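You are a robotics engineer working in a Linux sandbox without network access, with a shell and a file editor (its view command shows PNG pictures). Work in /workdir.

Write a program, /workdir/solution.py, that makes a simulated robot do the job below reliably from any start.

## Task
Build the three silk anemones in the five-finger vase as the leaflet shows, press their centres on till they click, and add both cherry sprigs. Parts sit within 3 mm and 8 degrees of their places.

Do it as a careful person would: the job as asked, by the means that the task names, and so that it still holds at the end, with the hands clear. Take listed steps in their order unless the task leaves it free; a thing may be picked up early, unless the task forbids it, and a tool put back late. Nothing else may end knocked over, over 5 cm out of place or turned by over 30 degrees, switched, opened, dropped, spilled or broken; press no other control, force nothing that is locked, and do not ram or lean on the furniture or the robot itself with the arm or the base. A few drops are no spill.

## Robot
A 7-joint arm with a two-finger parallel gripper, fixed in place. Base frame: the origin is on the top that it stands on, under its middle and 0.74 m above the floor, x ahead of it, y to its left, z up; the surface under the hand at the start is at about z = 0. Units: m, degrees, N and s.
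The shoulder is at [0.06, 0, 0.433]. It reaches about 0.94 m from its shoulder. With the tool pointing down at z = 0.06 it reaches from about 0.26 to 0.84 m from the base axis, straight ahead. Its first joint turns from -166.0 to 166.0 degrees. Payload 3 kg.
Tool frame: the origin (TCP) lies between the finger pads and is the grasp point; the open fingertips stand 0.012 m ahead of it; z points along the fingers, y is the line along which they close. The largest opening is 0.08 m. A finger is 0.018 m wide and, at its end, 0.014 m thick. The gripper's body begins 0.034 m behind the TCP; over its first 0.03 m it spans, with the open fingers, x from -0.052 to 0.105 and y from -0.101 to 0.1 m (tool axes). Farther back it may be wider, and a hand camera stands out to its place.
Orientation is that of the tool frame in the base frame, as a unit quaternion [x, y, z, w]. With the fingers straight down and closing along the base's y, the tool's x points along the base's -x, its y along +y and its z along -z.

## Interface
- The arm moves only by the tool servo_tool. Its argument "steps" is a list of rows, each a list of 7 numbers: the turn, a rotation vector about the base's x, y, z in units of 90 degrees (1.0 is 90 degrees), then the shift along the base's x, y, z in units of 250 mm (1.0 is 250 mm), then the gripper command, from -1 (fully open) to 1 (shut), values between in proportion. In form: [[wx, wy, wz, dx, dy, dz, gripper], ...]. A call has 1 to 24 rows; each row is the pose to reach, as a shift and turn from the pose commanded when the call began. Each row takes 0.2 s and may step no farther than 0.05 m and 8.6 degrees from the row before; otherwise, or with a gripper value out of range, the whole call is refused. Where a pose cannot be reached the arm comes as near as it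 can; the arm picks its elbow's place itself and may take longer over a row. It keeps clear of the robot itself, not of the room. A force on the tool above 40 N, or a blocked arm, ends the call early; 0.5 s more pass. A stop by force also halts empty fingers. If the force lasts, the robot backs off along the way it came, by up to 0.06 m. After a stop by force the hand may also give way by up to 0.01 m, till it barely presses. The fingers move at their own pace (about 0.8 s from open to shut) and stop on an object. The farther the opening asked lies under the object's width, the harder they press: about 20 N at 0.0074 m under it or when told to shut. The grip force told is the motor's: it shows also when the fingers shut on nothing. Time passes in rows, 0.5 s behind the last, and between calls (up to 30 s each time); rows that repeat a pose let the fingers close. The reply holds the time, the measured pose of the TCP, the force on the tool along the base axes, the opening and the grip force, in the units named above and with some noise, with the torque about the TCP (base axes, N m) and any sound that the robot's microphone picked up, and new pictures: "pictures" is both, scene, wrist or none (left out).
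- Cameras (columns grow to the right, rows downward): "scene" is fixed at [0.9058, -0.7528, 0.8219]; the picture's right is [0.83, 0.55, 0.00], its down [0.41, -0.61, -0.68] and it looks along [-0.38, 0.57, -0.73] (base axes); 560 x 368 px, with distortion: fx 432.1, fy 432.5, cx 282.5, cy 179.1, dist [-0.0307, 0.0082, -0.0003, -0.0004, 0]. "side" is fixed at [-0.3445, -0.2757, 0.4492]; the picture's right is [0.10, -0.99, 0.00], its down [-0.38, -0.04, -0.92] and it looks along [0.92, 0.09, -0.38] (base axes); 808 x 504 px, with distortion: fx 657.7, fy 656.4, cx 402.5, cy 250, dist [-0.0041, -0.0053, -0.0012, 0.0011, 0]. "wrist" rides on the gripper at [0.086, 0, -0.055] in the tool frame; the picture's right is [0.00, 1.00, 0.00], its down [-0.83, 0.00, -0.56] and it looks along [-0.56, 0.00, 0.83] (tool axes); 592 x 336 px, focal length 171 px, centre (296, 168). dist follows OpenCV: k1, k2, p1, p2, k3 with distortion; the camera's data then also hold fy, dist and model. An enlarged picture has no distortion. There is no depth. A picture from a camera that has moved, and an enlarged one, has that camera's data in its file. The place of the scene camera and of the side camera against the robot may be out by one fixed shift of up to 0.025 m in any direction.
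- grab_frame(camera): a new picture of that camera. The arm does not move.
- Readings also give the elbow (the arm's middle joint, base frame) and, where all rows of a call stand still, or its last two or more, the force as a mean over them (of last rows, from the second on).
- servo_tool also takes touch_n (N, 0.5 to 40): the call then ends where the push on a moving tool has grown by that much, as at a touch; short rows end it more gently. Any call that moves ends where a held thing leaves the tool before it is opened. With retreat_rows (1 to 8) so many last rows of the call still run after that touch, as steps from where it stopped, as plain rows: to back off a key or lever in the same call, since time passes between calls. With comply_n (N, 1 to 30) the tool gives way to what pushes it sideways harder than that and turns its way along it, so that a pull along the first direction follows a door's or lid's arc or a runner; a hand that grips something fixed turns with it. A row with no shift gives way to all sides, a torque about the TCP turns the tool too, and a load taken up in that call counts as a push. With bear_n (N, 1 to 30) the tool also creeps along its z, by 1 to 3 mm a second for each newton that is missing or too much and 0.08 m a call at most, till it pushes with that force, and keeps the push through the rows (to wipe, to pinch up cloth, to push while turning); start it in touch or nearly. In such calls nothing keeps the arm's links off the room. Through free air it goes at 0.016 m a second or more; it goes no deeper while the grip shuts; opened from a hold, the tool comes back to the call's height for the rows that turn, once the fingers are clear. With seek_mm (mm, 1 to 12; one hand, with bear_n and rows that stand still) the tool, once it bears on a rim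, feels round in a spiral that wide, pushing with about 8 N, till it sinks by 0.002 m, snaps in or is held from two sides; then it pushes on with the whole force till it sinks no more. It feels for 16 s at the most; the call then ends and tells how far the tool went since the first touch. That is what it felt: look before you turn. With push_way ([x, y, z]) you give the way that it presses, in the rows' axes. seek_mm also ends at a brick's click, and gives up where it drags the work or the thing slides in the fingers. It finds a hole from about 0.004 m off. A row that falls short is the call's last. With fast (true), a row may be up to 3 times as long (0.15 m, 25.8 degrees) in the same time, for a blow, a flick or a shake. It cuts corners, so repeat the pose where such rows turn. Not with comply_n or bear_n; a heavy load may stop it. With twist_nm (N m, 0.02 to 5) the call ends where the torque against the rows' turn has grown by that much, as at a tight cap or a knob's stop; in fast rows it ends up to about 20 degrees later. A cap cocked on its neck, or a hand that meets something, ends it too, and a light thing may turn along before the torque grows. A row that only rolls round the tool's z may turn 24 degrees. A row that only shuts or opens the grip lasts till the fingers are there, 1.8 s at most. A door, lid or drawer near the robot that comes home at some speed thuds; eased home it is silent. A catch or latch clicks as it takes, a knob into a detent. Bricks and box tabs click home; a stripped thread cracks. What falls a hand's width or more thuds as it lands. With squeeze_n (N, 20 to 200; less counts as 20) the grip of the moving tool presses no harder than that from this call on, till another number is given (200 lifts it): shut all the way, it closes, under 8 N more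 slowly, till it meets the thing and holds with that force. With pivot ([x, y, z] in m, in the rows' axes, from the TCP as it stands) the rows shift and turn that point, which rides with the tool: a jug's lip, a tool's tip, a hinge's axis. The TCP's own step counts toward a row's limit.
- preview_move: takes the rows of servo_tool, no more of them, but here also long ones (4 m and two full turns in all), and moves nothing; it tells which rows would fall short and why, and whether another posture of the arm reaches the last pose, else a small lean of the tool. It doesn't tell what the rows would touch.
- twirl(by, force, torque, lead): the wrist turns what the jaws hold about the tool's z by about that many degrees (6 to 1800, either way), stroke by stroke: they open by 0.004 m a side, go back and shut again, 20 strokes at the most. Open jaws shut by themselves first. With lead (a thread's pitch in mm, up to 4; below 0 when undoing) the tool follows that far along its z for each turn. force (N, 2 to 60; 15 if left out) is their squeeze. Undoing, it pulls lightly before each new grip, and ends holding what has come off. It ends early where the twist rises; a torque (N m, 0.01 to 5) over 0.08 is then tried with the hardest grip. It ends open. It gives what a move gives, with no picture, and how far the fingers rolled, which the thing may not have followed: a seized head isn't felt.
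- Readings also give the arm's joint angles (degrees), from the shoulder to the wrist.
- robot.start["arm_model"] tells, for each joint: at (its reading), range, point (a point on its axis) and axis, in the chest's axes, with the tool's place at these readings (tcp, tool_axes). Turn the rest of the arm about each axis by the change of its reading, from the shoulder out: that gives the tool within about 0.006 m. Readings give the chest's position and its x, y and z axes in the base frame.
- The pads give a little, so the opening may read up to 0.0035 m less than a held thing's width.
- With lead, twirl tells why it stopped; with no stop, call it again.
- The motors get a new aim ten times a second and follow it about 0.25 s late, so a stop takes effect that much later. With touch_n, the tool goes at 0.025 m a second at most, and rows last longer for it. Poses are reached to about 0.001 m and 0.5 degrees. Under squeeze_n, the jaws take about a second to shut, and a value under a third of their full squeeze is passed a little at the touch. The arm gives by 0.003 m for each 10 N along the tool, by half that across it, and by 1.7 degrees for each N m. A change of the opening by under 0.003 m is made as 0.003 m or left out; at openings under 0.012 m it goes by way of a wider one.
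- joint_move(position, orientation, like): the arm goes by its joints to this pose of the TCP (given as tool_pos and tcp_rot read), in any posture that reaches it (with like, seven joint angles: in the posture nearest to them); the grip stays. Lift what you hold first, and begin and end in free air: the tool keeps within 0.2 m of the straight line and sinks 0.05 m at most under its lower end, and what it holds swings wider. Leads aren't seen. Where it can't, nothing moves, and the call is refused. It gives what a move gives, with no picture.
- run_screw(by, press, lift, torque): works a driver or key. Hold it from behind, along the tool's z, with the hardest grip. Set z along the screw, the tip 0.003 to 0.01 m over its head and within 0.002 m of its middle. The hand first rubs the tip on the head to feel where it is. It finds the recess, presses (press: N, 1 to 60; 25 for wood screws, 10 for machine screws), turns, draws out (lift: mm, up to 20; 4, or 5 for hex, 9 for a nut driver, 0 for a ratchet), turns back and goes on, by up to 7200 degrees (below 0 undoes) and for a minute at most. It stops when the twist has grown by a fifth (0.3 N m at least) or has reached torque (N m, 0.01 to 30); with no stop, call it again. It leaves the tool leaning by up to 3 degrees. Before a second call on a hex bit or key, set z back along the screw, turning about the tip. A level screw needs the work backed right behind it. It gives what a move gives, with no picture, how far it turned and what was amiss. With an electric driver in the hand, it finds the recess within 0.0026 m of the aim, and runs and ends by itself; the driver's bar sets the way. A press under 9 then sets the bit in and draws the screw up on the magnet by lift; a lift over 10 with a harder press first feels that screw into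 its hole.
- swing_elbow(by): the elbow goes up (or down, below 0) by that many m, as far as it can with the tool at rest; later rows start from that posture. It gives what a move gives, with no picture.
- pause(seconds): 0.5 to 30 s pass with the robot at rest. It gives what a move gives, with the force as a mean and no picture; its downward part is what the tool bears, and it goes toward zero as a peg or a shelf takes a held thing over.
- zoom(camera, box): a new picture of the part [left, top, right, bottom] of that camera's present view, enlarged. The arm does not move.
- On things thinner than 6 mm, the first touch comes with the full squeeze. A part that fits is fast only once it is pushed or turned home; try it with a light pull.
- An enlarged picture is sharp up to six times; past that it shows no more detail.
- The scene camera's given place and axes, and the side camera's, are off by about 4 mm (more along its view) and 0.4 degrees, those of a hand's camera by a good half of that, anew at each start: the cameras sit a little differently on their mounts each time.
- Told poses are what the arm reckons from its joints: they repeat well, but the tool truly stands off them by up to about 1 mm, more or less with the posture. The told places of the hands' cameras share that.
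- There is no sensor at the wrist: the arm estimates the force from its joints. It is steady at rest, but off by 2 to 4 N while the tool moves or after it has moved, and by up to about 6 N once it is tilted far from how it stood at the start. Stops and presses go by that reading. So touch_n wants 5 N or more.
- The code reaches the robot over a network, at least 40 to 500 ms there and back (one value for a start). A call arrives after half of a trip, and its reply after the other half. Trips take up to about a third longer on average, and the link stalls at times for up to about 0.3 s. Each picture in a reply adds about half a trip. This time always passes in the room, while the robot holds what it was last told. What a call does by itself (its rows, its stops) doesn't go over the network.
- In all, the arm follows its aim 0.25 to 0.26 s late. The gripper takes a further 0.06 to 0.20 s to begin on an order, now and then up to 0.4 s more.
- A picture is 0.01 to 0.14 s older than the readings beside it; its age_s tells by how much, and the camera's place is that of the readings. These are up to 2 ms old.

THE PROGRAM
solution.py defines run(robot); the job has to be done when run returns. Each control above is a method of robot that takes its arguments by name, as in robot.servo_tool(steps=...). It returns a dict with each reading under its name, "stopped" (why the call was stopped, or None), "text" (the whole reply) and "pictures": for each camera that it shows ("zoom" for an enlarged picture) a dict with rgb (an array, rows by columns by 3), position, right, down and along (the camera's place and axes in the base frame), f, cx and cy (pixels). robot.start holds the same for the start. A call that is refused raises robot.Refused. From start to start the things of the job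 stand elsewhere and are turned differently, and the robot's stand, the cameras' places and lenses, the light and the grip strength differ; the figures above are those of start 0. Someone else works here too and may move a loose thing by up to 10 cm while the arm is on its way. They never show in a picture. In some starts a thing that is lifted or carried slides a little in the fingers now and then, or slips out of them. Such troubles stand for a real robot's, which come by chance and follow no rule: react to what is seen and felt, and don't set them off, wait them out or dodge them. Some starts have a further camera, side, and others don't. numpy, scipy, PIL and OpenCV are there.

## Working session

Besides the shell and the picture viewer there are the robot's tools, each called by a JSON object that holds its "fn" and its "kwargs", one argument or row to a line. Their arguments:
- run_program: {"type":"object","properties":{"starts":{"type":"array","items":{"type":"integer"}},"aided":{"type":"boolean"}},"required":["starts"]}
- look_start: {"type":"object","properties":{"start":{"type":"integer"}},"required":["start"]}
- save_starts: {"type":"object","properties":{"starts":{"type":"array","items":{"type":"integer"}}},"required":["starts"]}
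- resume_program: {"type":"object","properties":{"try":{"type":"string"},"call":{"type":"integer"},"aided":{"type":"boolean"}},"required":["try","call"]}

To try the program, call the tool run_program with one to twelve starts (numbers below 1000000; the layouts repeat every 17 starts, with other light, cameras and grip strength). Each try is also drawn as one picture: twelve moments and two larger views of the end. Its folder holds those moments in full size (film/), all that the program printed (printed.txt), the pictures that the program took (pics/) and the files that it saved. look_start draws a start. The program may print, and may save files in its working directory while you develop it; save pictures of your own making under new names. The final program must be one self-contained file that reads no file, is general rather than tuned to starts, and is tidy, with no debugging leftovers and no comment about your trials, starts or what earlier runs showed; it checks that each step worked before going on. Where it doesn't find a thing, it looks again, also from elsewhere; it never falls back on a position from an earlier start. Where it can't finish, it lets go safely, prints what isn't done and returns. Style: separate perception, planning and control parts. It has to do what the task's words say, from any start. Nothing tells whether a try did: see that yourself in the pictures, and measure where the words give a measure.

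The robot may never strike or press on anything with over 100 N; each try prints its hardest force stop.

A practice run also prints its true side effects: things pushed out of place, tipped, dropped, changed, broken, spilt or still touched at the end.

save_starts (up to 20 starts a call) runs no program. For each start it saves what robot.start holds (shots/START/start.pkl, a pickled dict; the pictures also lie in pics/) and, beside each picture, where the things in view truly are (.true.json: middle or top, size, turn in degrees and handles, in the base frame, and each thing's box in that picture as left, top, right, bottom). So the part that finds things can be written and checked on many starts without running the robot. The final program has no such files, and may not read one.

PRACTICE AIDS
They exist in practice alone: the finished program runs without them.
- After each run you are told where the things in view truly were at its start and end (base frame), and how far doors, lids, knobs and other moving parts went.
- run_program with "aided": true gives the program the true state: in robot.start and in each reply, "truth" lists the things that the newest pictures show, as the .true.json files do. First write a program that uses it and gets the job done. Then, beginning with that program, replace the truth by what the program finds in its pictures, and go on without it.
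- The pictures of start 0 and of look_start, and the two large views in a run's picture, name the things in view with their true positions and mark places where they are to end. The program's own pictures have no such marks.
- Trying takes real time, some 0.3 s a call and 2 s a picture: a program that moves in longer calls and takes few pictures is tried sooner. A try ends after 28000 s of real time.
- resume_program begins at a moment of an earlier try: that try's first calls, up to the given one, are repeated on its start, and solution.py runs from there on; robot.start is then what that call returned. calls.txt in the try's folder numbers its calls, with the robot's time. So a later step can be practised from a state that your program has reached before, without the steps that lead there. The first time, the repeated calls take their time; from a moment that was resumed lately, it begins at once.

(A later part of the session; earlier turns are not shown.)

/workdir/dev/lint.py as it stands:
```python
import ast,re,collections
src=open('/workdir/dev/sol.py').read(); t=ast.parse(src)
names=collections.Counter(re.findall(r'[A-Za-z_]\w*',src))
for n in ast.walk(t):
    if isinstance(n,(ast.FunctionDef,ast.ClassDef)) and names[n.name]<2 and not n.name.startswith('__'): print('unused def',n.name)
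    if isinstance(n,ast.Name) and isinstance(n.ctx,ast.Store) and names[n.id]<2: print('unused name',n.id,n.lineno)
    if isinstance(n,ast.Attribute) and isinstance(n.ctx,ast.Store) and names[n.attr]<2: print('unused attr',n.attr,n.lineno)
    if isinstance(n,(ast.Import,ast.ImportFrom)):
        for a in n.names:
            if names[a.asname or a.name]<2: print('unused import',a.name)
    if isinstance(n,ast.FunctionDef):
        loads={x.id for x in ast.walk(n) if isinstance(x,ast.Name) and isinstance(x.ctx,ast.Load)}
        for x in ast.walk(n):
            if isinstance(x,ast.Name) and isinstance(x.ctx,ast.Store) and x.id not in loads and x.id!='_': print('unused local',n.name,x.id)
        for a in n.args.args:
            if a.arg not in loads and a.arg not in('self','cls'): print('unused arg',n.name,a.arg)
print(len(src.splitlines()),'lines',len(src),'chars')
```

View /workdir/dev/m.png

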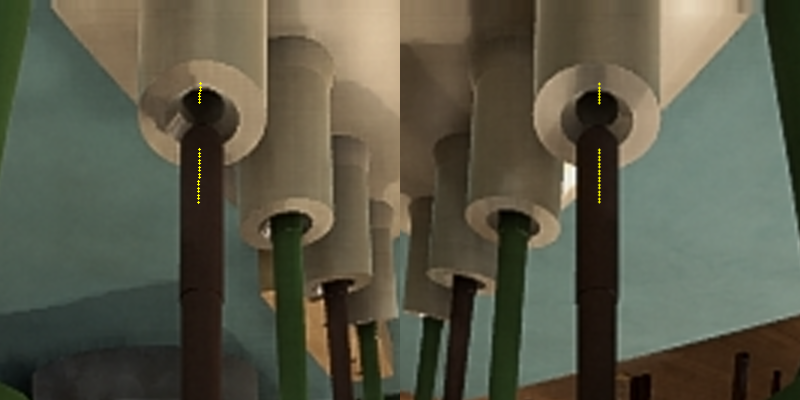

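```bash
cd /workdir; grep -n "def still_held" -A48 dev/src/26_parts.py; grep -n "def shaft_share" -A30 dev/src/26_parts.py; grep -n "still_held" dev/src/*.py
```

```text
195:def still_held(part, picture, blockers):
196-    """False where the picture shows that the held part has left its spot: a rod has to end where it should."""
197-    if part.kind in RODS:
198-        end, axis = part.spot.at(part.sunk), part.spot.axis
199-        beyond = unit(np.cross(axis, np.cross(picture.eye - end, axis)))
200-        own, past = (shaft_share(part, picture, segment(end + way * near, end + way * far, 0.0007), blockers)
201-                     for way, near, far in ((axis, 0.002, 0.012), (beyond, 0.0075, 0.011)))
202-        return own >= 0.5 >= past
203-    spot, fit = fit_part(part, [picture], picture.tool, [0.002, 0.001, 0.001, 3, 4, 0], 0.005)
204-    return fit.support > 0.3 and np.linalg.norm(np.cross(spot.foot - part.spot.foot, part.spot.axis)) < 0.003
205-
206-
207-def fit_mouth(mouth, pictures, radius, blockers=()):
208-    fit = Fit(lambda picture, move: mouth_edges(picture, mouth.in_base(move)), pictures,
209-              Pose(mouth.foot, np.eye(3)), [radius / 2, radius / 2, 0.0002, 0, 0, 0], blockers=blockers).run(radius)
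210-    return mouth.in_base(fit.move), fit
211-
212-
213-def fit_pin(stack, pictures, radius, blockers=()):
214-    """Fit the stem by its pin and by the topmost of the parts on it."""
215-    stem, top = stack[0], stack[-1]
216-
217-    def edges_of(picture, move):
218-        spot = stem.spot.in_base(move)
219-        if top is stem:
220-            return part_edges(picture, stem, spot)
221-        pin = stem.kind.outline[4:]
222-        low = (top.spot.at(top.kind.rise) - stem.spot.foot) @ stem.spot.axis
223-        edges = rod_edges(picture, spot, [(pin, 1.0)], low, colour="green")
224-        return edges + [replace(edge, weight=edge.weight * 0.5).only(~covered(picture, edge.points, spot, pin))
225-                        for edge in part_edges(picture, top, top.spot.in_base(move))]
226-    frame = Pose(stem.spot.at(stem.sunk), frame_about(stem.spot.axis))
227-    spread = [radius / 4, radius / 4, 0.0003, 0.7, 0.7, 0]
228-    return max((Fit(edges_of, pictures, frame, spread, blockers=blockers).run(reach) for reach in (radius, radius / 3)),
229-               key=lambda fit: fit.support)
230-
231-
232-def sits_home(part, stack, pictures, blockers):
233-    """Whether the pictures show the part at its spot on top of the stack, or in the empty tube."""
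234-    if part.kind is SPRIG:
235-        return all(blossoms_show(picture, part.spot) for picture in pictures)
236-    frame = Pose(part.spot.at(part.sunk), frame_about(part.spot.axis))
237-    if part.kind in STEMS:
238-        return fit_part(part, pictures, frame, [0.0005, 0.0005, 0.002, 1, 1, 0], 0.006, blockers)[1].support > 0.35
239-    stem, bare = stack[0], part.kind is not CENTRE
240-
241-    def edges_of(picture, move):
242-        return [edge.only(~(bare & covered(picture, edge.points, stem.spot, stem.kind.outline[4:])))
243-                for edge in part_edges(picture, part, part.spot.in_base(move))]
180:def shaft_share(part, picture, points, blockers):
181-    """The share of these places at which a rod like this one shows; a half if they are out of sight."""
182-    points = points[~picture.behind_hand(points, 0.0015) & ~hidden_by(blockers, picture.eye, points)
183-                    & picture.inside(picture.project(points))]
184-    if len(points) < 3:
185-        return 0.5
186-    if part.kind in STEMS:
187-        return np.mean(picture.colour_at("olive", points) > 0.4)
188-    side = unit(np.cross(part.spot.axis, picture.eye - points[0])) * 0.0065
189-    middle, left, right, bark = (picture.sample(picture.tones, picture.project(where))[:, 2] for where in (
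190-        points, points - side, points + side, part.spot.at(part.sunk + np.linspace(0.002, 0.03, 15))))
191-    stands_out = (middle < np.minimum(left, right) - 0.15) | (middle < np.maximum(left, right) - 0.6)
192-    return np.mean(stands_out & (middle < np.percentile(bark, 80) + 0.25) | (picture.colour_at("pink", points) > 0.4))
193-
194-
195-def still_held(part, picture, blockers):
196-    """False where the picture shows that the held part has left its spot: a rod has to end where it should."""
197-    if part.kind in RODS:
198-        end, axis = part.spot.at(part.sunk), part.spot.axis
199-        beyond = unit(np.cross(axis, np.cross(picture.eye - end, axis)))
200-        own, past = (shaft_share(part, picture, segment(end + way * near, end + way * far, 0.0007), blockers)
201-                     for way, near, far in ((axis, 0.002, 0.012), (beyond, 0.0075, 0.011)))
202-        return own >= 0.5 >= past
203-    spot, fit = fit_part(part, [picture], picture.tool, [0.002, 0.001, 0.001, 3, 4, 0], 0.005)
204-    return fit.support > 0.3 and np.linalg.norm(np.cross(spot.foot - part.spot.foot, part.spot.axis)) < 0.003
205-
206-
207-def fit_mouth(mouth, pictures, radius, blockers=()):
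208-    fit = Fit(lambda picture, move: mouth_edges(picture, mouth.in_base(move)), pictures,
209-              Pose(mouth.foot, np.eye(3)), [radius / 2, radius / 2, 0.0002, 0, 0, 0], blockers=blockers).run(radius)
210-    return mouth.in_base(fit.move), fit
dev/src/26_parts.py:195:def still_held(part, picture, blockers):
dev/src/46_lookout.py:229:        return still_held(shown, picture, scene.screens(scene.stacks[tube] + [scene.vase]))
```

```bash
cd /workdir; cat dev/sh.py; cat dev/build.sh; wc -l dev/src/*.py
```

```text
from data import *
run='091_start245'; j=job(run); s=j.scene; ims=[]
for n,foot,ax in ((131,[89.06,1.02,70.24],[-0.78,-0.01,-0.62]),(134,[89.02,0.91,69.98],[-0.79,0,-0.62])):
    p=pic(run,n); held=S.Spot(np.array(foot)/1e3,S.unit(np.array(ax))); sp=held.in_base(p.tool); m=s.vase.mouth(3)
    depth=(m.foot-sp.foot)@m.axis; part=S.Part(S.SPRIG,'pink',sp,max(depth,0)); bl=s.screens(s.stacks[3]+[s.vase])
    end,axis=sp.at(part.sunk),sp.axis; beyond=S.unit(np.cross(axis,np.cross(p.eye-end,axis))); im=cv2.resize(p.rgb,None,fx=3,fy=3,interpolation=cv2.INTER_CUBIC); out=[]
    for way,near,far in ((axis,0.002,0.012),(beyond,0.0075,0.011)):
        pts=S.segment(end+way*near,end+way*far,0.0007); out.append(S.shaft_share(part,p,pts,bl))
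        for u,v in p.project(pts)*3: cv2.circle(im,(int(u),int(v)),1,(255,255,0),-1)
        side=S.unit(np.cross(axis,p.eye-pts[0]))*0.0065
        print([p.sample(p.tones,p.project(w))[:,2].mean().round(2) for w in (pts,pts-side,pts+side)])
    print(n,depth,out); u,v=p.project(end)*3; ims.append(cv2.getRectSubPix(im,(400,400),(float(u),float(v)+60)))
mont(ims,2)
#!/bin/bash
# build.sh [extra files appended]  -> solution.py ; dev/sol.py is the same without extras
cd /workdir; cat dev/src/[0-9]*.py > dev/sol.py; cat dev/sol.py "$@" > solution.py; python3 -c "import ast;ast.parse(open('/workdir/solution.py').read())"
    14 dev/src/00_head.py
   113 dev/src/10_geometry.py
   189 dev/src/15_things.py
   131 dev/src/20_pictures.py
   234 dev/src/22_survey.py
   255 dev/src/24_fit.py
   389 dev/src/26_parts.py
   482 dev/src/30_kinematics.py
   292 dev/src/34_plans.py
   155 dev/src/40_control.py
    78 dev/src/42_mover.py
   234 dev/src/46_lookout.py
   368 dev/src/50_task.py
  2934 total
```

```bash
cd /workdir; sed -n 195,234p dev/src/46_lookout.py; cat dev/src/50_task.py
```

```text
        shown = self.from_sides(part.middle, 0.15 + part.kind.height / 2, lambda: self.measure(part, 0.012))
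        if not (shown and all(shown)):
            raise Missing(part, part.middle)

    def measure_held(self):
        """Look at the held part: how far it has moved in the fingers, None if it can't be made out."""
        mover, part, before = self.mover, self.mover.part, self.mover.held
        part.spot, part.sunk = before.in_base(self.arm.pose), 0.0
        picture = self.look_at(part, 0.008, 0.025 if part.kind in RODS else 0.0)
        spot, fit = fit_held(part, picture, self.scene.screens([self.scene.vase]))
        if fit.support < (0.3 if part.kind in RODS else SURE):
            return None
        part.spot, mover.held = spot, spot.in_tool(self.arm.pose)
        return np.linalg.norm(mover.held.foot - before.foot) + 0.03 * np.linalg.norm(mover.held.axis - before.axis)

    def measure_entry(self, tube):
        """Look at the mouth or the pin that the held part goes to; None if its place shows without it."""
        scene, stack, entry = self.scene, self.scene.stacks[tube], self.scene.entry(tube)
        blockers = np.vstack([scene.screens(stack + [scene.vase]), self.mover.part.spheres()])
        if not stack:
            spot, fit = fit_mouth(entry, [self.arm.look(circle(entry.foot, entry.axis, 0.025, 8))], 0.005, blockers)
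            return entry if fit.visible < 0.1 else spot if fit.support > 0.3 else None
        picture = self.arm.look(np.vstack([circle(entry.at(z), entry.axis, 0.018, 8) for z in (0.004, -0.035)]))
        fit = fit_pin(stack, [picture], 0.005, blockers)
        if fit.support <= 0.3:
            return None
        scene.move_stack(tube, fit.move)
        return scene.entry(tube)

    def still_holds(self, tube, depth):
        """Whether the held part, this deep under its entry, is still where it was in the fingers."""
        scene, part = self.scene, self.mover.part
        shown = replace(part, spot=self.mover.held.in_base(self.arm.pose), sunk=max(depth, 0.0) * (part.kind in RODS))
        picture = self.look_at(shown, 0.025 if part.kind in RODS else 0.008)
        return still_held(shown, picture, scene.screens(scene.stacks[tube] + [scene.vase]))

    def sees_home(self, tube, part):
        """Whether the part shows at its seat."""
        scene, stack = self.scene, self.scene.stacks[tube]
        return sits_home(part, stack, [self.look_at(part, 0.01)], scene.screens(stack + [scene.vase]))


# ======================================================================================
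# The job
# ======================================================================================

@dataclass(frozen=True)
class Step:
    tube: int
    kind: Kind
    colour: str

    def __str__(self):
        return f"{Part(self.kind, self.colour, None)} for tube {self.tube + 1}"


FLOWERS = {0: "red", 4: "blue", 2: "white"}    # tube and colour; the tall middle one is dressed last
STEPS = ([Step(2, LONG_STEM, "green"), Step(0, SHORT_STEM, "green"), Step(4, SHORT_STEM, "green")]
         + [Step(tube, kind, colour or petals)
            for kind, colour in ((CALYX, "green"), (LARGE_RING, None), (SMALL_RING, None), (CENTRE, "dark"))
            for tube, petals in FLOWERS.items()]
         + [Step(1, SPRIG, "pink"), Step(3, SPRIG, "pink")])


class Job:
    ATTEMPTS = 12

    def __init__(self, robot):
        self.first_pictures = [Picture(data) for data in robot.start["pictures"].values()]
        self.scene = Scene()
        self.mover = Mover(robot, self.scene)
        self.arm, self.planner, self.lookout = self.mover.arm, self.mover.planner, Lookout(self.mover)
        self.todo = list(STEPS)
        self.judged_vase = None      # where the vase stood when the parts round it were last judged
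        self.failed_grasps, self.failed_placings = [], []    # the tool's rotations that didn't work in this step

    # ---- picking up ----

    def restock(self, kind, colour, near=None):
        """Find the parts of this sort that are still needed but not known."""
        needed = sum(step.kind is kind and step.colour == colour and not self.placed(step) for step in self.todo)
        for _ in range(needed):
            if len(self.scene.stock(kind, colour)) >= needed or not self.lookout.find(kind, colour, near):
                break

    def plan_grasp(self, part, grasp, without=()):
        return self.planner.grasp(self.mover.space([part, *without]), part, grasp, self.arm.q, self.failed_grasps)

    def any_grasp(self, parts, without=()):
        """One of the parts and a plan for taking it, if only to move it; None if there is none."""
        grasps = chain(((part, grasp) for part in parts for grasp in grasps_of(part)),
                       ((part, grasp) for part in parts
                        for grasp in makeshift_grasps_of(part, self.mover.space([part, *without]).spheres)))
        options = ((part, self.plan_grasp(part, grasp, without)) for part, grasp in grasps)
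        return next((option for option in options if option[1]), None)

    def in_the_way(self, part):
        """The loose parts round this one that keep the hand from it."""
        others = sorted(self.scene.loose, key=lambda other: np.linalg.norm((other.middle - part.middle)[:2]))[1:5]
        if not self.any_grasp([part], others):
            return []
        for other in others[::-1]:
            rest = [kept for kept in others if kept is not other]
            if rest and self.any_grasp([part], rest):
                others = rest
        return others

    def choose(self, step, parts):
        """The part and the plan for taking it that serve best for both taking and placing."""
        best, placings = (np.inf, None, None), {}
        for part, grasp in sorted(((part, grasp) for part in parts for grasp in grasps_of(part)),
                                  key=lambda option: abs(pitch_of(option[1].held))):
            pitch = round(pitch_of(grasp.held))
            cost = abs(pitch) * 0.05
            if cost >= best[0] or not step.kind.pitches[0] <= pitch <= step.kind.pitches[1]:
                continue
            if pitch not in placings:
                placings[pitch] = self.plan_placing(step.tube, step.kind, grasp.held)
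            cost += placings[pitch].cost if placings[pitch] else np.inf
            plan = cost < best[0] and self.plan_grasp(part, grasp)
            if plan and cost + plan.cost < best[0]:
                best = (cost + plan.cost, part, plan)
        return best[1:]

    def pick(self, part, plan):
        arm, mover, kind, held = self.arm, self.mover, part.kind, part.spot.in_tool(plan.work)
        self.failed_grasps.append(plan.work.R)
        arm.grip(plan.opening)
        mover.travel(plan)
        in_sight = self.lookout.measure(part, 0.012)
        if not in_sight:
            self.lookout.confirm(part)
            mover.travel(plan)
        back = plan.ready.p - plan.work.p
        grasp = pose_holding(held, part.spot, plan.work.R)
        try:
            if not (arm.line(grasp.shifted(back * 0.6), rest=0, touch_n=8) and arm.line(grasp, touch_n=8)):
                arm.bumped |= arm.touched
                raise Missing(part, part.middle) if arm.touched else Trouble(f"the arm doesn't reach the {part}")
            if not self.lookout.measure(part, 0.004) and in_sight:
                raise Missing(part, part.middle)
            arm.settle(pose_holding(held, part.spot, plan.work.R))
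            arm.grip(0.0)
            if not kind.widths[0] < arm.opening < kind.widths[1]:
                arm.grip(plan.opening)
                raise Missing(part, part.middle)
            mover.part, mover.held = part, once_gripped(kind, part.spot.in_tool(arm.pose))
            self.scene.loose.remove(part)
            self.failed_grasps.pop()
        finally:
            arm.line(arm.aim.shifted(back), step=0.01)
        mover.check_hold()

    def set_down(self):
        """Leave the held part on a free place of the table; returns that place."""
        arm, mover, part, held = self.arm, self.mover, self.mover.part, self.mover.held
        plan = self.planner.setting_down(mover.space(), self.scene.table, part.kind, held, arm.q)
        mover.travel(plan)
        self.failed_grasps.append(plan.work.R)
        for _ in range(5):
            arm.line(plan.work, touch_n=6)
            place = held.in_base(arm.pose).at(part.kind.height / 2)
            mover.let_go()
            if part.kind in RINGS:    # the table pushes off a rim that clings to a pad
                arm.line(plan.work.shifted(UP * (lowest_height(UP @ plan.work.R) - plan.work.p[2])), step=0.003)
                arm.grip(Arm.FULL_OPENING)
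            arm.line(plan.ready)
            if not mover.catches(part, held):
                return place
        raise Trouble(f"the {part} doesn't leave the fingers")

    def shift(self, parts):
        """Move one of the parts to where, or turn it so that, it can be taken better; else one that is in the way."""
        option = self.any_grasp(parts) or self.any_grasp(self.in_the_way(parts[0]))
        if option is None:
            raise Missing(parts[0], parts[0].middle, "is out of the hand's reach")
        self.pick(*option)
        self.restock(option[0].kind, option[0].colour, self.set_down())

    def shut_in(self, part):
        """Whether the growing flowers would keep the hand from this part."""
        later = replace(self.scene, loose=[], stacks=[[] for _ in self.scene.stacks])
        for step in STEPS[:max(i for i, step in enumerate(STEPS) if step.kind is part.kind)]:
            later.stacks[step.tube].append(Part(step.kind, step.colour, later.seat(step.tube, step.kind)))
        space = Space(self.mover.kin, later.spheres(), later.walls())
        return not any(self.planner.grasp(space, part, grasp, self.arm.q) for grasp in grasps_of(part))

    def clear_tight_places(self):
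        """Move away the parts that would get shut in; one that turns up elsewhere is judged anew."""
        judged = set()
        for _ in range(4):
            for part in [part for part in self.scene.loose if not part.sunk and part not in judged]:
                judged.add(part)
                try:
                    if part in self.scene.loose and self.shut_in(part):
                        self.shift([part])
                except Trouble as trouble:
                    self.mend(trouble)

    def take_stock(self):
        """See that the parts which are still needed are known, and lie where they can be taken in their turn."""
        self.judged_vase = self.scene.vase
        for step in self.todo:
            self.restock(step.kind, step.colour)
        self.clear_tight_places()
        self.failed_grasps = []

    def take(self, step):
        """Get a part into the hand so that it can be put in place, or at least nearer to that."""
        if self.scene.vase is not self.judged_vase:
            self.take_stock()
        if not self.scene.stock(step.kind, step.colour):
            self.restock(step.kind, step.colour)
        parts = self.scene.stock(step.kind, step.colour)
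        if not parts:
            raise Lost("it isn't to be seen")
        part, plan = self.choose(step, parts)
        if plan:
            self.pick(part, plan)
        else:
            self.shift(parts)

    # ---- putting in place ----

    def placed(self, step):
        return any(part.kind is step.kind for part in self.scene.stacks[step.tube])

    def plan_placing(self, tube, kind, held, squeeze=0.0):
        scene, entry = self.scene, self.scene.entry(tube)
        home = (entry.foot - scene.seat(tube, kind).foot) @ entry.axis
        return self.planner.placing(self.mover.space(scene.stacks[tube][:1]), kind, held, entry,
                                    (least_depth(kind), home), self.arm.q, self.failed_placings, squeeze)

    def bring(self, tube):
        """Carry the held part over its place; the depth that it may go to, None if it can't be made out."""
        mover = self.mover
        for _ in range(4):
            if self.arm.opening < mover.part.kind.widths[0]:
                raise Trouble(f"the {mover.part} hangs askew in the fingers")
            plan, entry = self.plan_placing(tube, mover.part.kind, mover.held, 0.002), self.scene.entry(tube)
            if plan is None:
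                raise Trouble(f"no way to put the {mover.part} in place")
            depth = (entry.foot - plan.work.to_base(mover.held.foot)) @ entry.axis
            mover.travel(plan)
            moved = self.lookout.measure_held()
            if moved is None or moved < 0.004:
                return None if moved is None else depth
        return None

    def insert(self, tube, entry, depth, wary):
        """Lower the held part into the tube or onto the pin; whether it went far enough.

        When wary, the hand looks at the part on the way and backs out if it has moved in the fingers.
        """
        arm, mover, kind = self.arm, self.mover, self.mover.part.kind
        least = least_depth(kind)
        enough = max(least, depth - 0.009) if kind in RODS else least    # a rod that jams isn't in line with its tube

        def reached():
            mover.check_hold()
            return (entry.foot - arm.pose.to_base(mover.held.foot)) @ entry.axis

        def sound():
            return not wary or self.lookout.still_holds(tube, reached())
        level = pose_holding(mover.held, entry, arm.pose.R)
        above = level.shifted(entry.axis * ((arm.pose.p - level.p) @ entry.axis))
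        near = level.shifted(entry.axis * 0.003)
        arm.line(above, rest=0)
        if not arm.line(near, step=0.005, touch_n=8):
            if reached() < -0.004 and arm.touched:
                mover.held = Spot(mover.held.at(reached()), mover.held.axis)
        elif arm.settle(near) and sound():
            bottom = arm.aim.shifted(-entry.axis * (0.003 + depth))
            for _ in range(2):
                arm.line(bottom, step=0.004, touch_n=8)
                if not least < reached() < depth - 0.003:
                    break
            if reached() > enough - 0.0005 and sound():
                return True
        arm.line(above)
        mover.check_hold()
        return False

    def seated(self, step):
        """The step's part as it would sit home."""
        sunk = Vase.DEPTH - Vase.FUNNEL_DEPTH if step.kind in RODS else 0.0
        return Part(step.kind, step.colour, self.scene.seat(step.tube, step.kind), sunk)

    def release(self, step):
        """Let the part drop home and draw back; False if it has stayed in the fingers."""
        arm, mover, part, held = self.arm, self.mover, self.seated(step), self.mover.held
        mover.let_go()
        if part.kind in RINGS:    # the pin slowly draws off a rim that clings to a pad
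            arm.pause(6.0)
        arm.line(arm.aim.shifted(part.spot.axis * HOVER), step=0.015)
        if self.lookout.sees_home(step.tube, part):
            self.scene.stacks[step.tube].append(part)
            return True
        if not mover.catches(part, held):
            raise Missing(part, part.spot.foot)
        return False

    def place(self, step):
        doubts = 0
        for attempt in range(6):
            depth = self.bring(step.tube)
            entry = None if depth is None else self.lookout.measure_entry(step.tube)
            if entry and self.insert(step.tube, entry, depth, attempt < 4):
                if self.release(step):
                    return
                if step.kind in RINGS:
                    break
            self.failed_placings.append(self.arm.pose.R)
            doubts += depth is not None and (entry is None or step.kind in RODS)
            if doubts == 2:
                raise VaseMoved("the vase isn't where it was")
        raise Trouble(f"the {self.mover.part} doesn't go on")

    def press(self, tube):
        """Press the centre on till it clicks."""
        arm, stack = self.arm, self.scene.stacks[tube]
        centre, axis = stack[-1], stack[-1].spot.axis
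        arm.grip(0.0)
        plan = self.planner.pressing(self.mover.space([stack[0], centre]),
                                     Spot(centre.spot.at(CENTRE.height), axis), arm.q)
        self.mover.travel(plan)
        arm.line(plan.work.shifted(axis * 0.008))
        for force in (12, 16, 20, 25):
            arm.line(plan.work.shifted(-axis * 0.012), step=0.003, touch_n=force)
            if arm.clicked:
                break
        arm.line(plan.ready)
        if not arm.clicked:
            raise Missing(stack.pop(), centre.spot.foot)

    # ---- the order of the work ----

    def mend(self, trouble, step=None):
        """Bring the scene and the hand into a state from which the work can go on."""
        scene, part = self.scene, self.mover.part
        if self.arm.bumped or isinstance(trouble, VaseMoved):
            self.arm.bumped, self.judged_vase = False, None
            self.lookout.look_again(doubt_vase=True)
        if part is not None and not isinstance(trouble, VaseMoved):
            self.restock(part.kind, part.colour, self.set_down())
        elif isinstance(trouble, Missing):
            if trouble.part in scene.loose:
                scene.loose.remove(trouble.part)
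            elif step and np.linalg.norm((trouble.near - scene.entry(step.tube).foot)[:2]) < 0.06:
                self.lookout.look_in_vase(step.tube, self.seated(step))
            self.restock(trouble.part.kind, trouble.part.colour, trouble.near)

    def do_step(self, step):
        """Returns None when the step is done, else what kept it from being done."""
        trouble, self.failed_grasps, self.failed_placings, self.arm.clicked = None, [], [], False
        for _ in range(self.ATTEMPTS):
            try:
                if trouble or self.arm.bumped:
                    self.mend(trouble, step)
                    trouble = None
                if not self.placed(step) and self.mover.part is None:
                    self.take(step)
                if self.mover.part is not None:
                    self.place(step)
                if self.placed(step):
                    if step.kind is CENTRE and not self.arm.clicked:
                        self.press(step.tube)
                    return None
            except Lost as lost:
                return lost
            except Trouble as new:
                trouble = new
        return trouble or Trouble("it can't be taken so that it would go on")

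    def empty_hand(self):
        """Put down whatever the hand still holds: on a free place, else gently on what lies under it."""
        arm, mover = self.arm, self.mover
        with suppress(Trouble):
            if mover.part is not None:
                self.set_down()
        with suppress(Trouble):
            if mover.part is not None:
                start = arm.aim
                arm.line(start.shifted(UP * (0.02 - start.p[2])), touch_n=6)
                mover.let_go()
                arm.line(start)

    def run(self):
        try:
            self.lookout.survey(self.first_pictures)
        except Trouble as trouble:
            return print(f"Nothing is done: {trouble}.")
        spoilt = set()
        for step in STEPS:
            trouble = "the part under it is lacking" if step.tube in spoilt else self.do_step(step)
            self.todo.remove(step)
            if trouble:
                spoilt.add(step.tube)
                self.empty_hand()
                print(f"Not done: the {step}: {trouble}.")
        with suppress(Trouble):
            self.mover.withdraw()
        if not spoilt:
            print("Done: three anemones and two sprigs stand in the vase.")


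def run(robot):
    Job(robot).run()
```

```bash
cd /workdir; dev/build.sh; python3 dev/lint.py; awk 'length>120' dev/src/*.py; grep -nE "_log|pickle|open\(|truth|imwrite|np\.save|np\.load" solution.py; cmp solution.py dev/final_c.py && echo same; head -20 solution.py; grep -nE "#" solution.py | grep -viE "^[0-9]+:# =|# ----" | cut -c1-200 | head -90
```

```text
2934 lines 146150 chars
2207:    def ease_open(self, opening):
2294:        self.arm.ease_open(width)
same
"""Builds three silk anemones and two cherry sprigs in a five-finger vase."""
from contextlib import suppress
from dataclasses import dataclass, field, replace
from functools import cached_property
from itertools import chain, product

import cv2
import numpy as np
from scipy import ndimage
from scipy.optimize import minimize
from scipy.sparse.csgraph import dijkstra
from scipy.spatial import cKDTree
from scipy.spatial.distance import cdist
from scipy.spatial.transform import Rotation

# ======================================================================================
# Geometry
# ======================================================================================

UP = np.array([0.0, 0.0, 1.0])
17:# Geometry
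130:# The things of the job: their shapes, and what is known of where they are
143:    hold: float              # the height on it to which the fingertips reach when it stands
144:    waist: float             # the height at which it is taken when it has fallen over
145:    widths: tuple            # the least and the most that the grip reads on it
146:    pitches: tuple           # the tool's pitches against its axis at which it can be seen and placed
147:    rise: float = 0.0        # the height of its hub, on which the next part rests
148:    play: float = 0.0        # how far it sits above the hub under it
208:    sunk: float = 0.0        # how much of its foot is hidden in the rack or the vase
293:    LEAN = 4.8      # degrees; as far as a rod can tip in its hole
319:# Perception: pictures and colours
322:# For each colour, the margins by which the tones a and b lie inside its bounds.
328:    "olive": lambda a, b: [(-0.22 - b) / 0.08, (a + 0.05) / 0.05],    # green, also where the vase's light tints it
451:# Perception: finding the things in pictures from above
577:    slant: float         # of the line of sight, in degrees from upright
578:    free: float          # the share of its outline that borders on bare table
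685:# Perception: fitting known shapes to the edges in close pictures
688:SURE = 0.42    # the share of a shape's edges that a picture has to bear out
696:    colour: str = None       # what lies inside it
697:    darker: bool = False     # whether the inside has to be darker than the outside
698:    weight: float = 1.0      # the share it has in the fit
699:    rough: bool = False      # only good for finding the thing, not for measuring it
700:    beads: bool = False      # a string of beads of the colour, not a step in colour
1258:# Perception: what is known of the room
1268:    stacks: list = field(default_factory=lambda: [[] for _ in range(5)])   # what each tube holds, from below
1328:# Planning: the arm's kinematics and its shape
1362:    SQUARE = np.radians([0.0, 0.0, 0.0, 90.0, 0.0, 90.0, 0.0])   # upper arm up, forearm level
1364:    # Spheres round the links in the square posture: link, middle from the shoulder, radius.
1497:STAND = ((-0.24, -0.131, 0.065), (0.148, 0.22, 0.1))   # the plate that carries the arm, as a box
1519:    ARM_MARGIN = 0.012       # extra room for the links, as the arm picks its elbow's place itself
1520:    OWN_MARGIN = 0.03        # the arm stops by itself when it comes this near its own trunk
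1521:    REACH = 0.87             # on the table, from under the shoulder
1522:    TABLE_CREDIT = 0.004     # the table's height is known better than the places of things
1541:        if low_pads:    # they may go right down to the table
1615:            # Where the joints have far to go, the arm may as well swing its elbow the other way.
1629:    LEVERS = np.array([0.7, 0.7, 0.4, 0.5, 0.3, 0.35, 0.12])   # the most that a radian moves the hand
1811:# Planning: views, grasps and placings
1834:    opening: float = 0.0     # where it takes more than is usual for the part
1993:        aheads = (35, 25, 45)     # of the line of sight, against the tool's axis
2102:# Control: moving
2129:    FINEST = 5500.0      # pixels for a metre; finer pictures show more than the known shapes hold
2134:        self.bumped = False      # into something, on a way that was thought to be free
2263:        self.part = self.held = None     # what the fingers hold, and its spot in tool axes
2264:        self.trail = []                  # the postures that the arm has passed through
2336:# Control: looking
2487:        stack.append(seated)     # the hand keeps clear of it while it looks
2570:# The job
2583:FLOWERS = {0: "red", 4: "blue", 2: "white"}    # tube and colour; the tall middle one is dressed last
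2600:        self.judged_vase = None      # where the vase stood when the parts round it were last judged
2601:        self.failed_grasps, self.failed_placings = [], []    # the tool's rotations that didn't work in this step
2690:            if part.kind in RINGS:    # the table pushes off a rim that clings to a pad
2783:        enough = max(least, depth - 0.009) if kind in RODS else least    # a rod that jams isn't in line with its tube
2819:        if part.kind in RINGS:    # the pin slowly draws off a rim that clings to a pad
```

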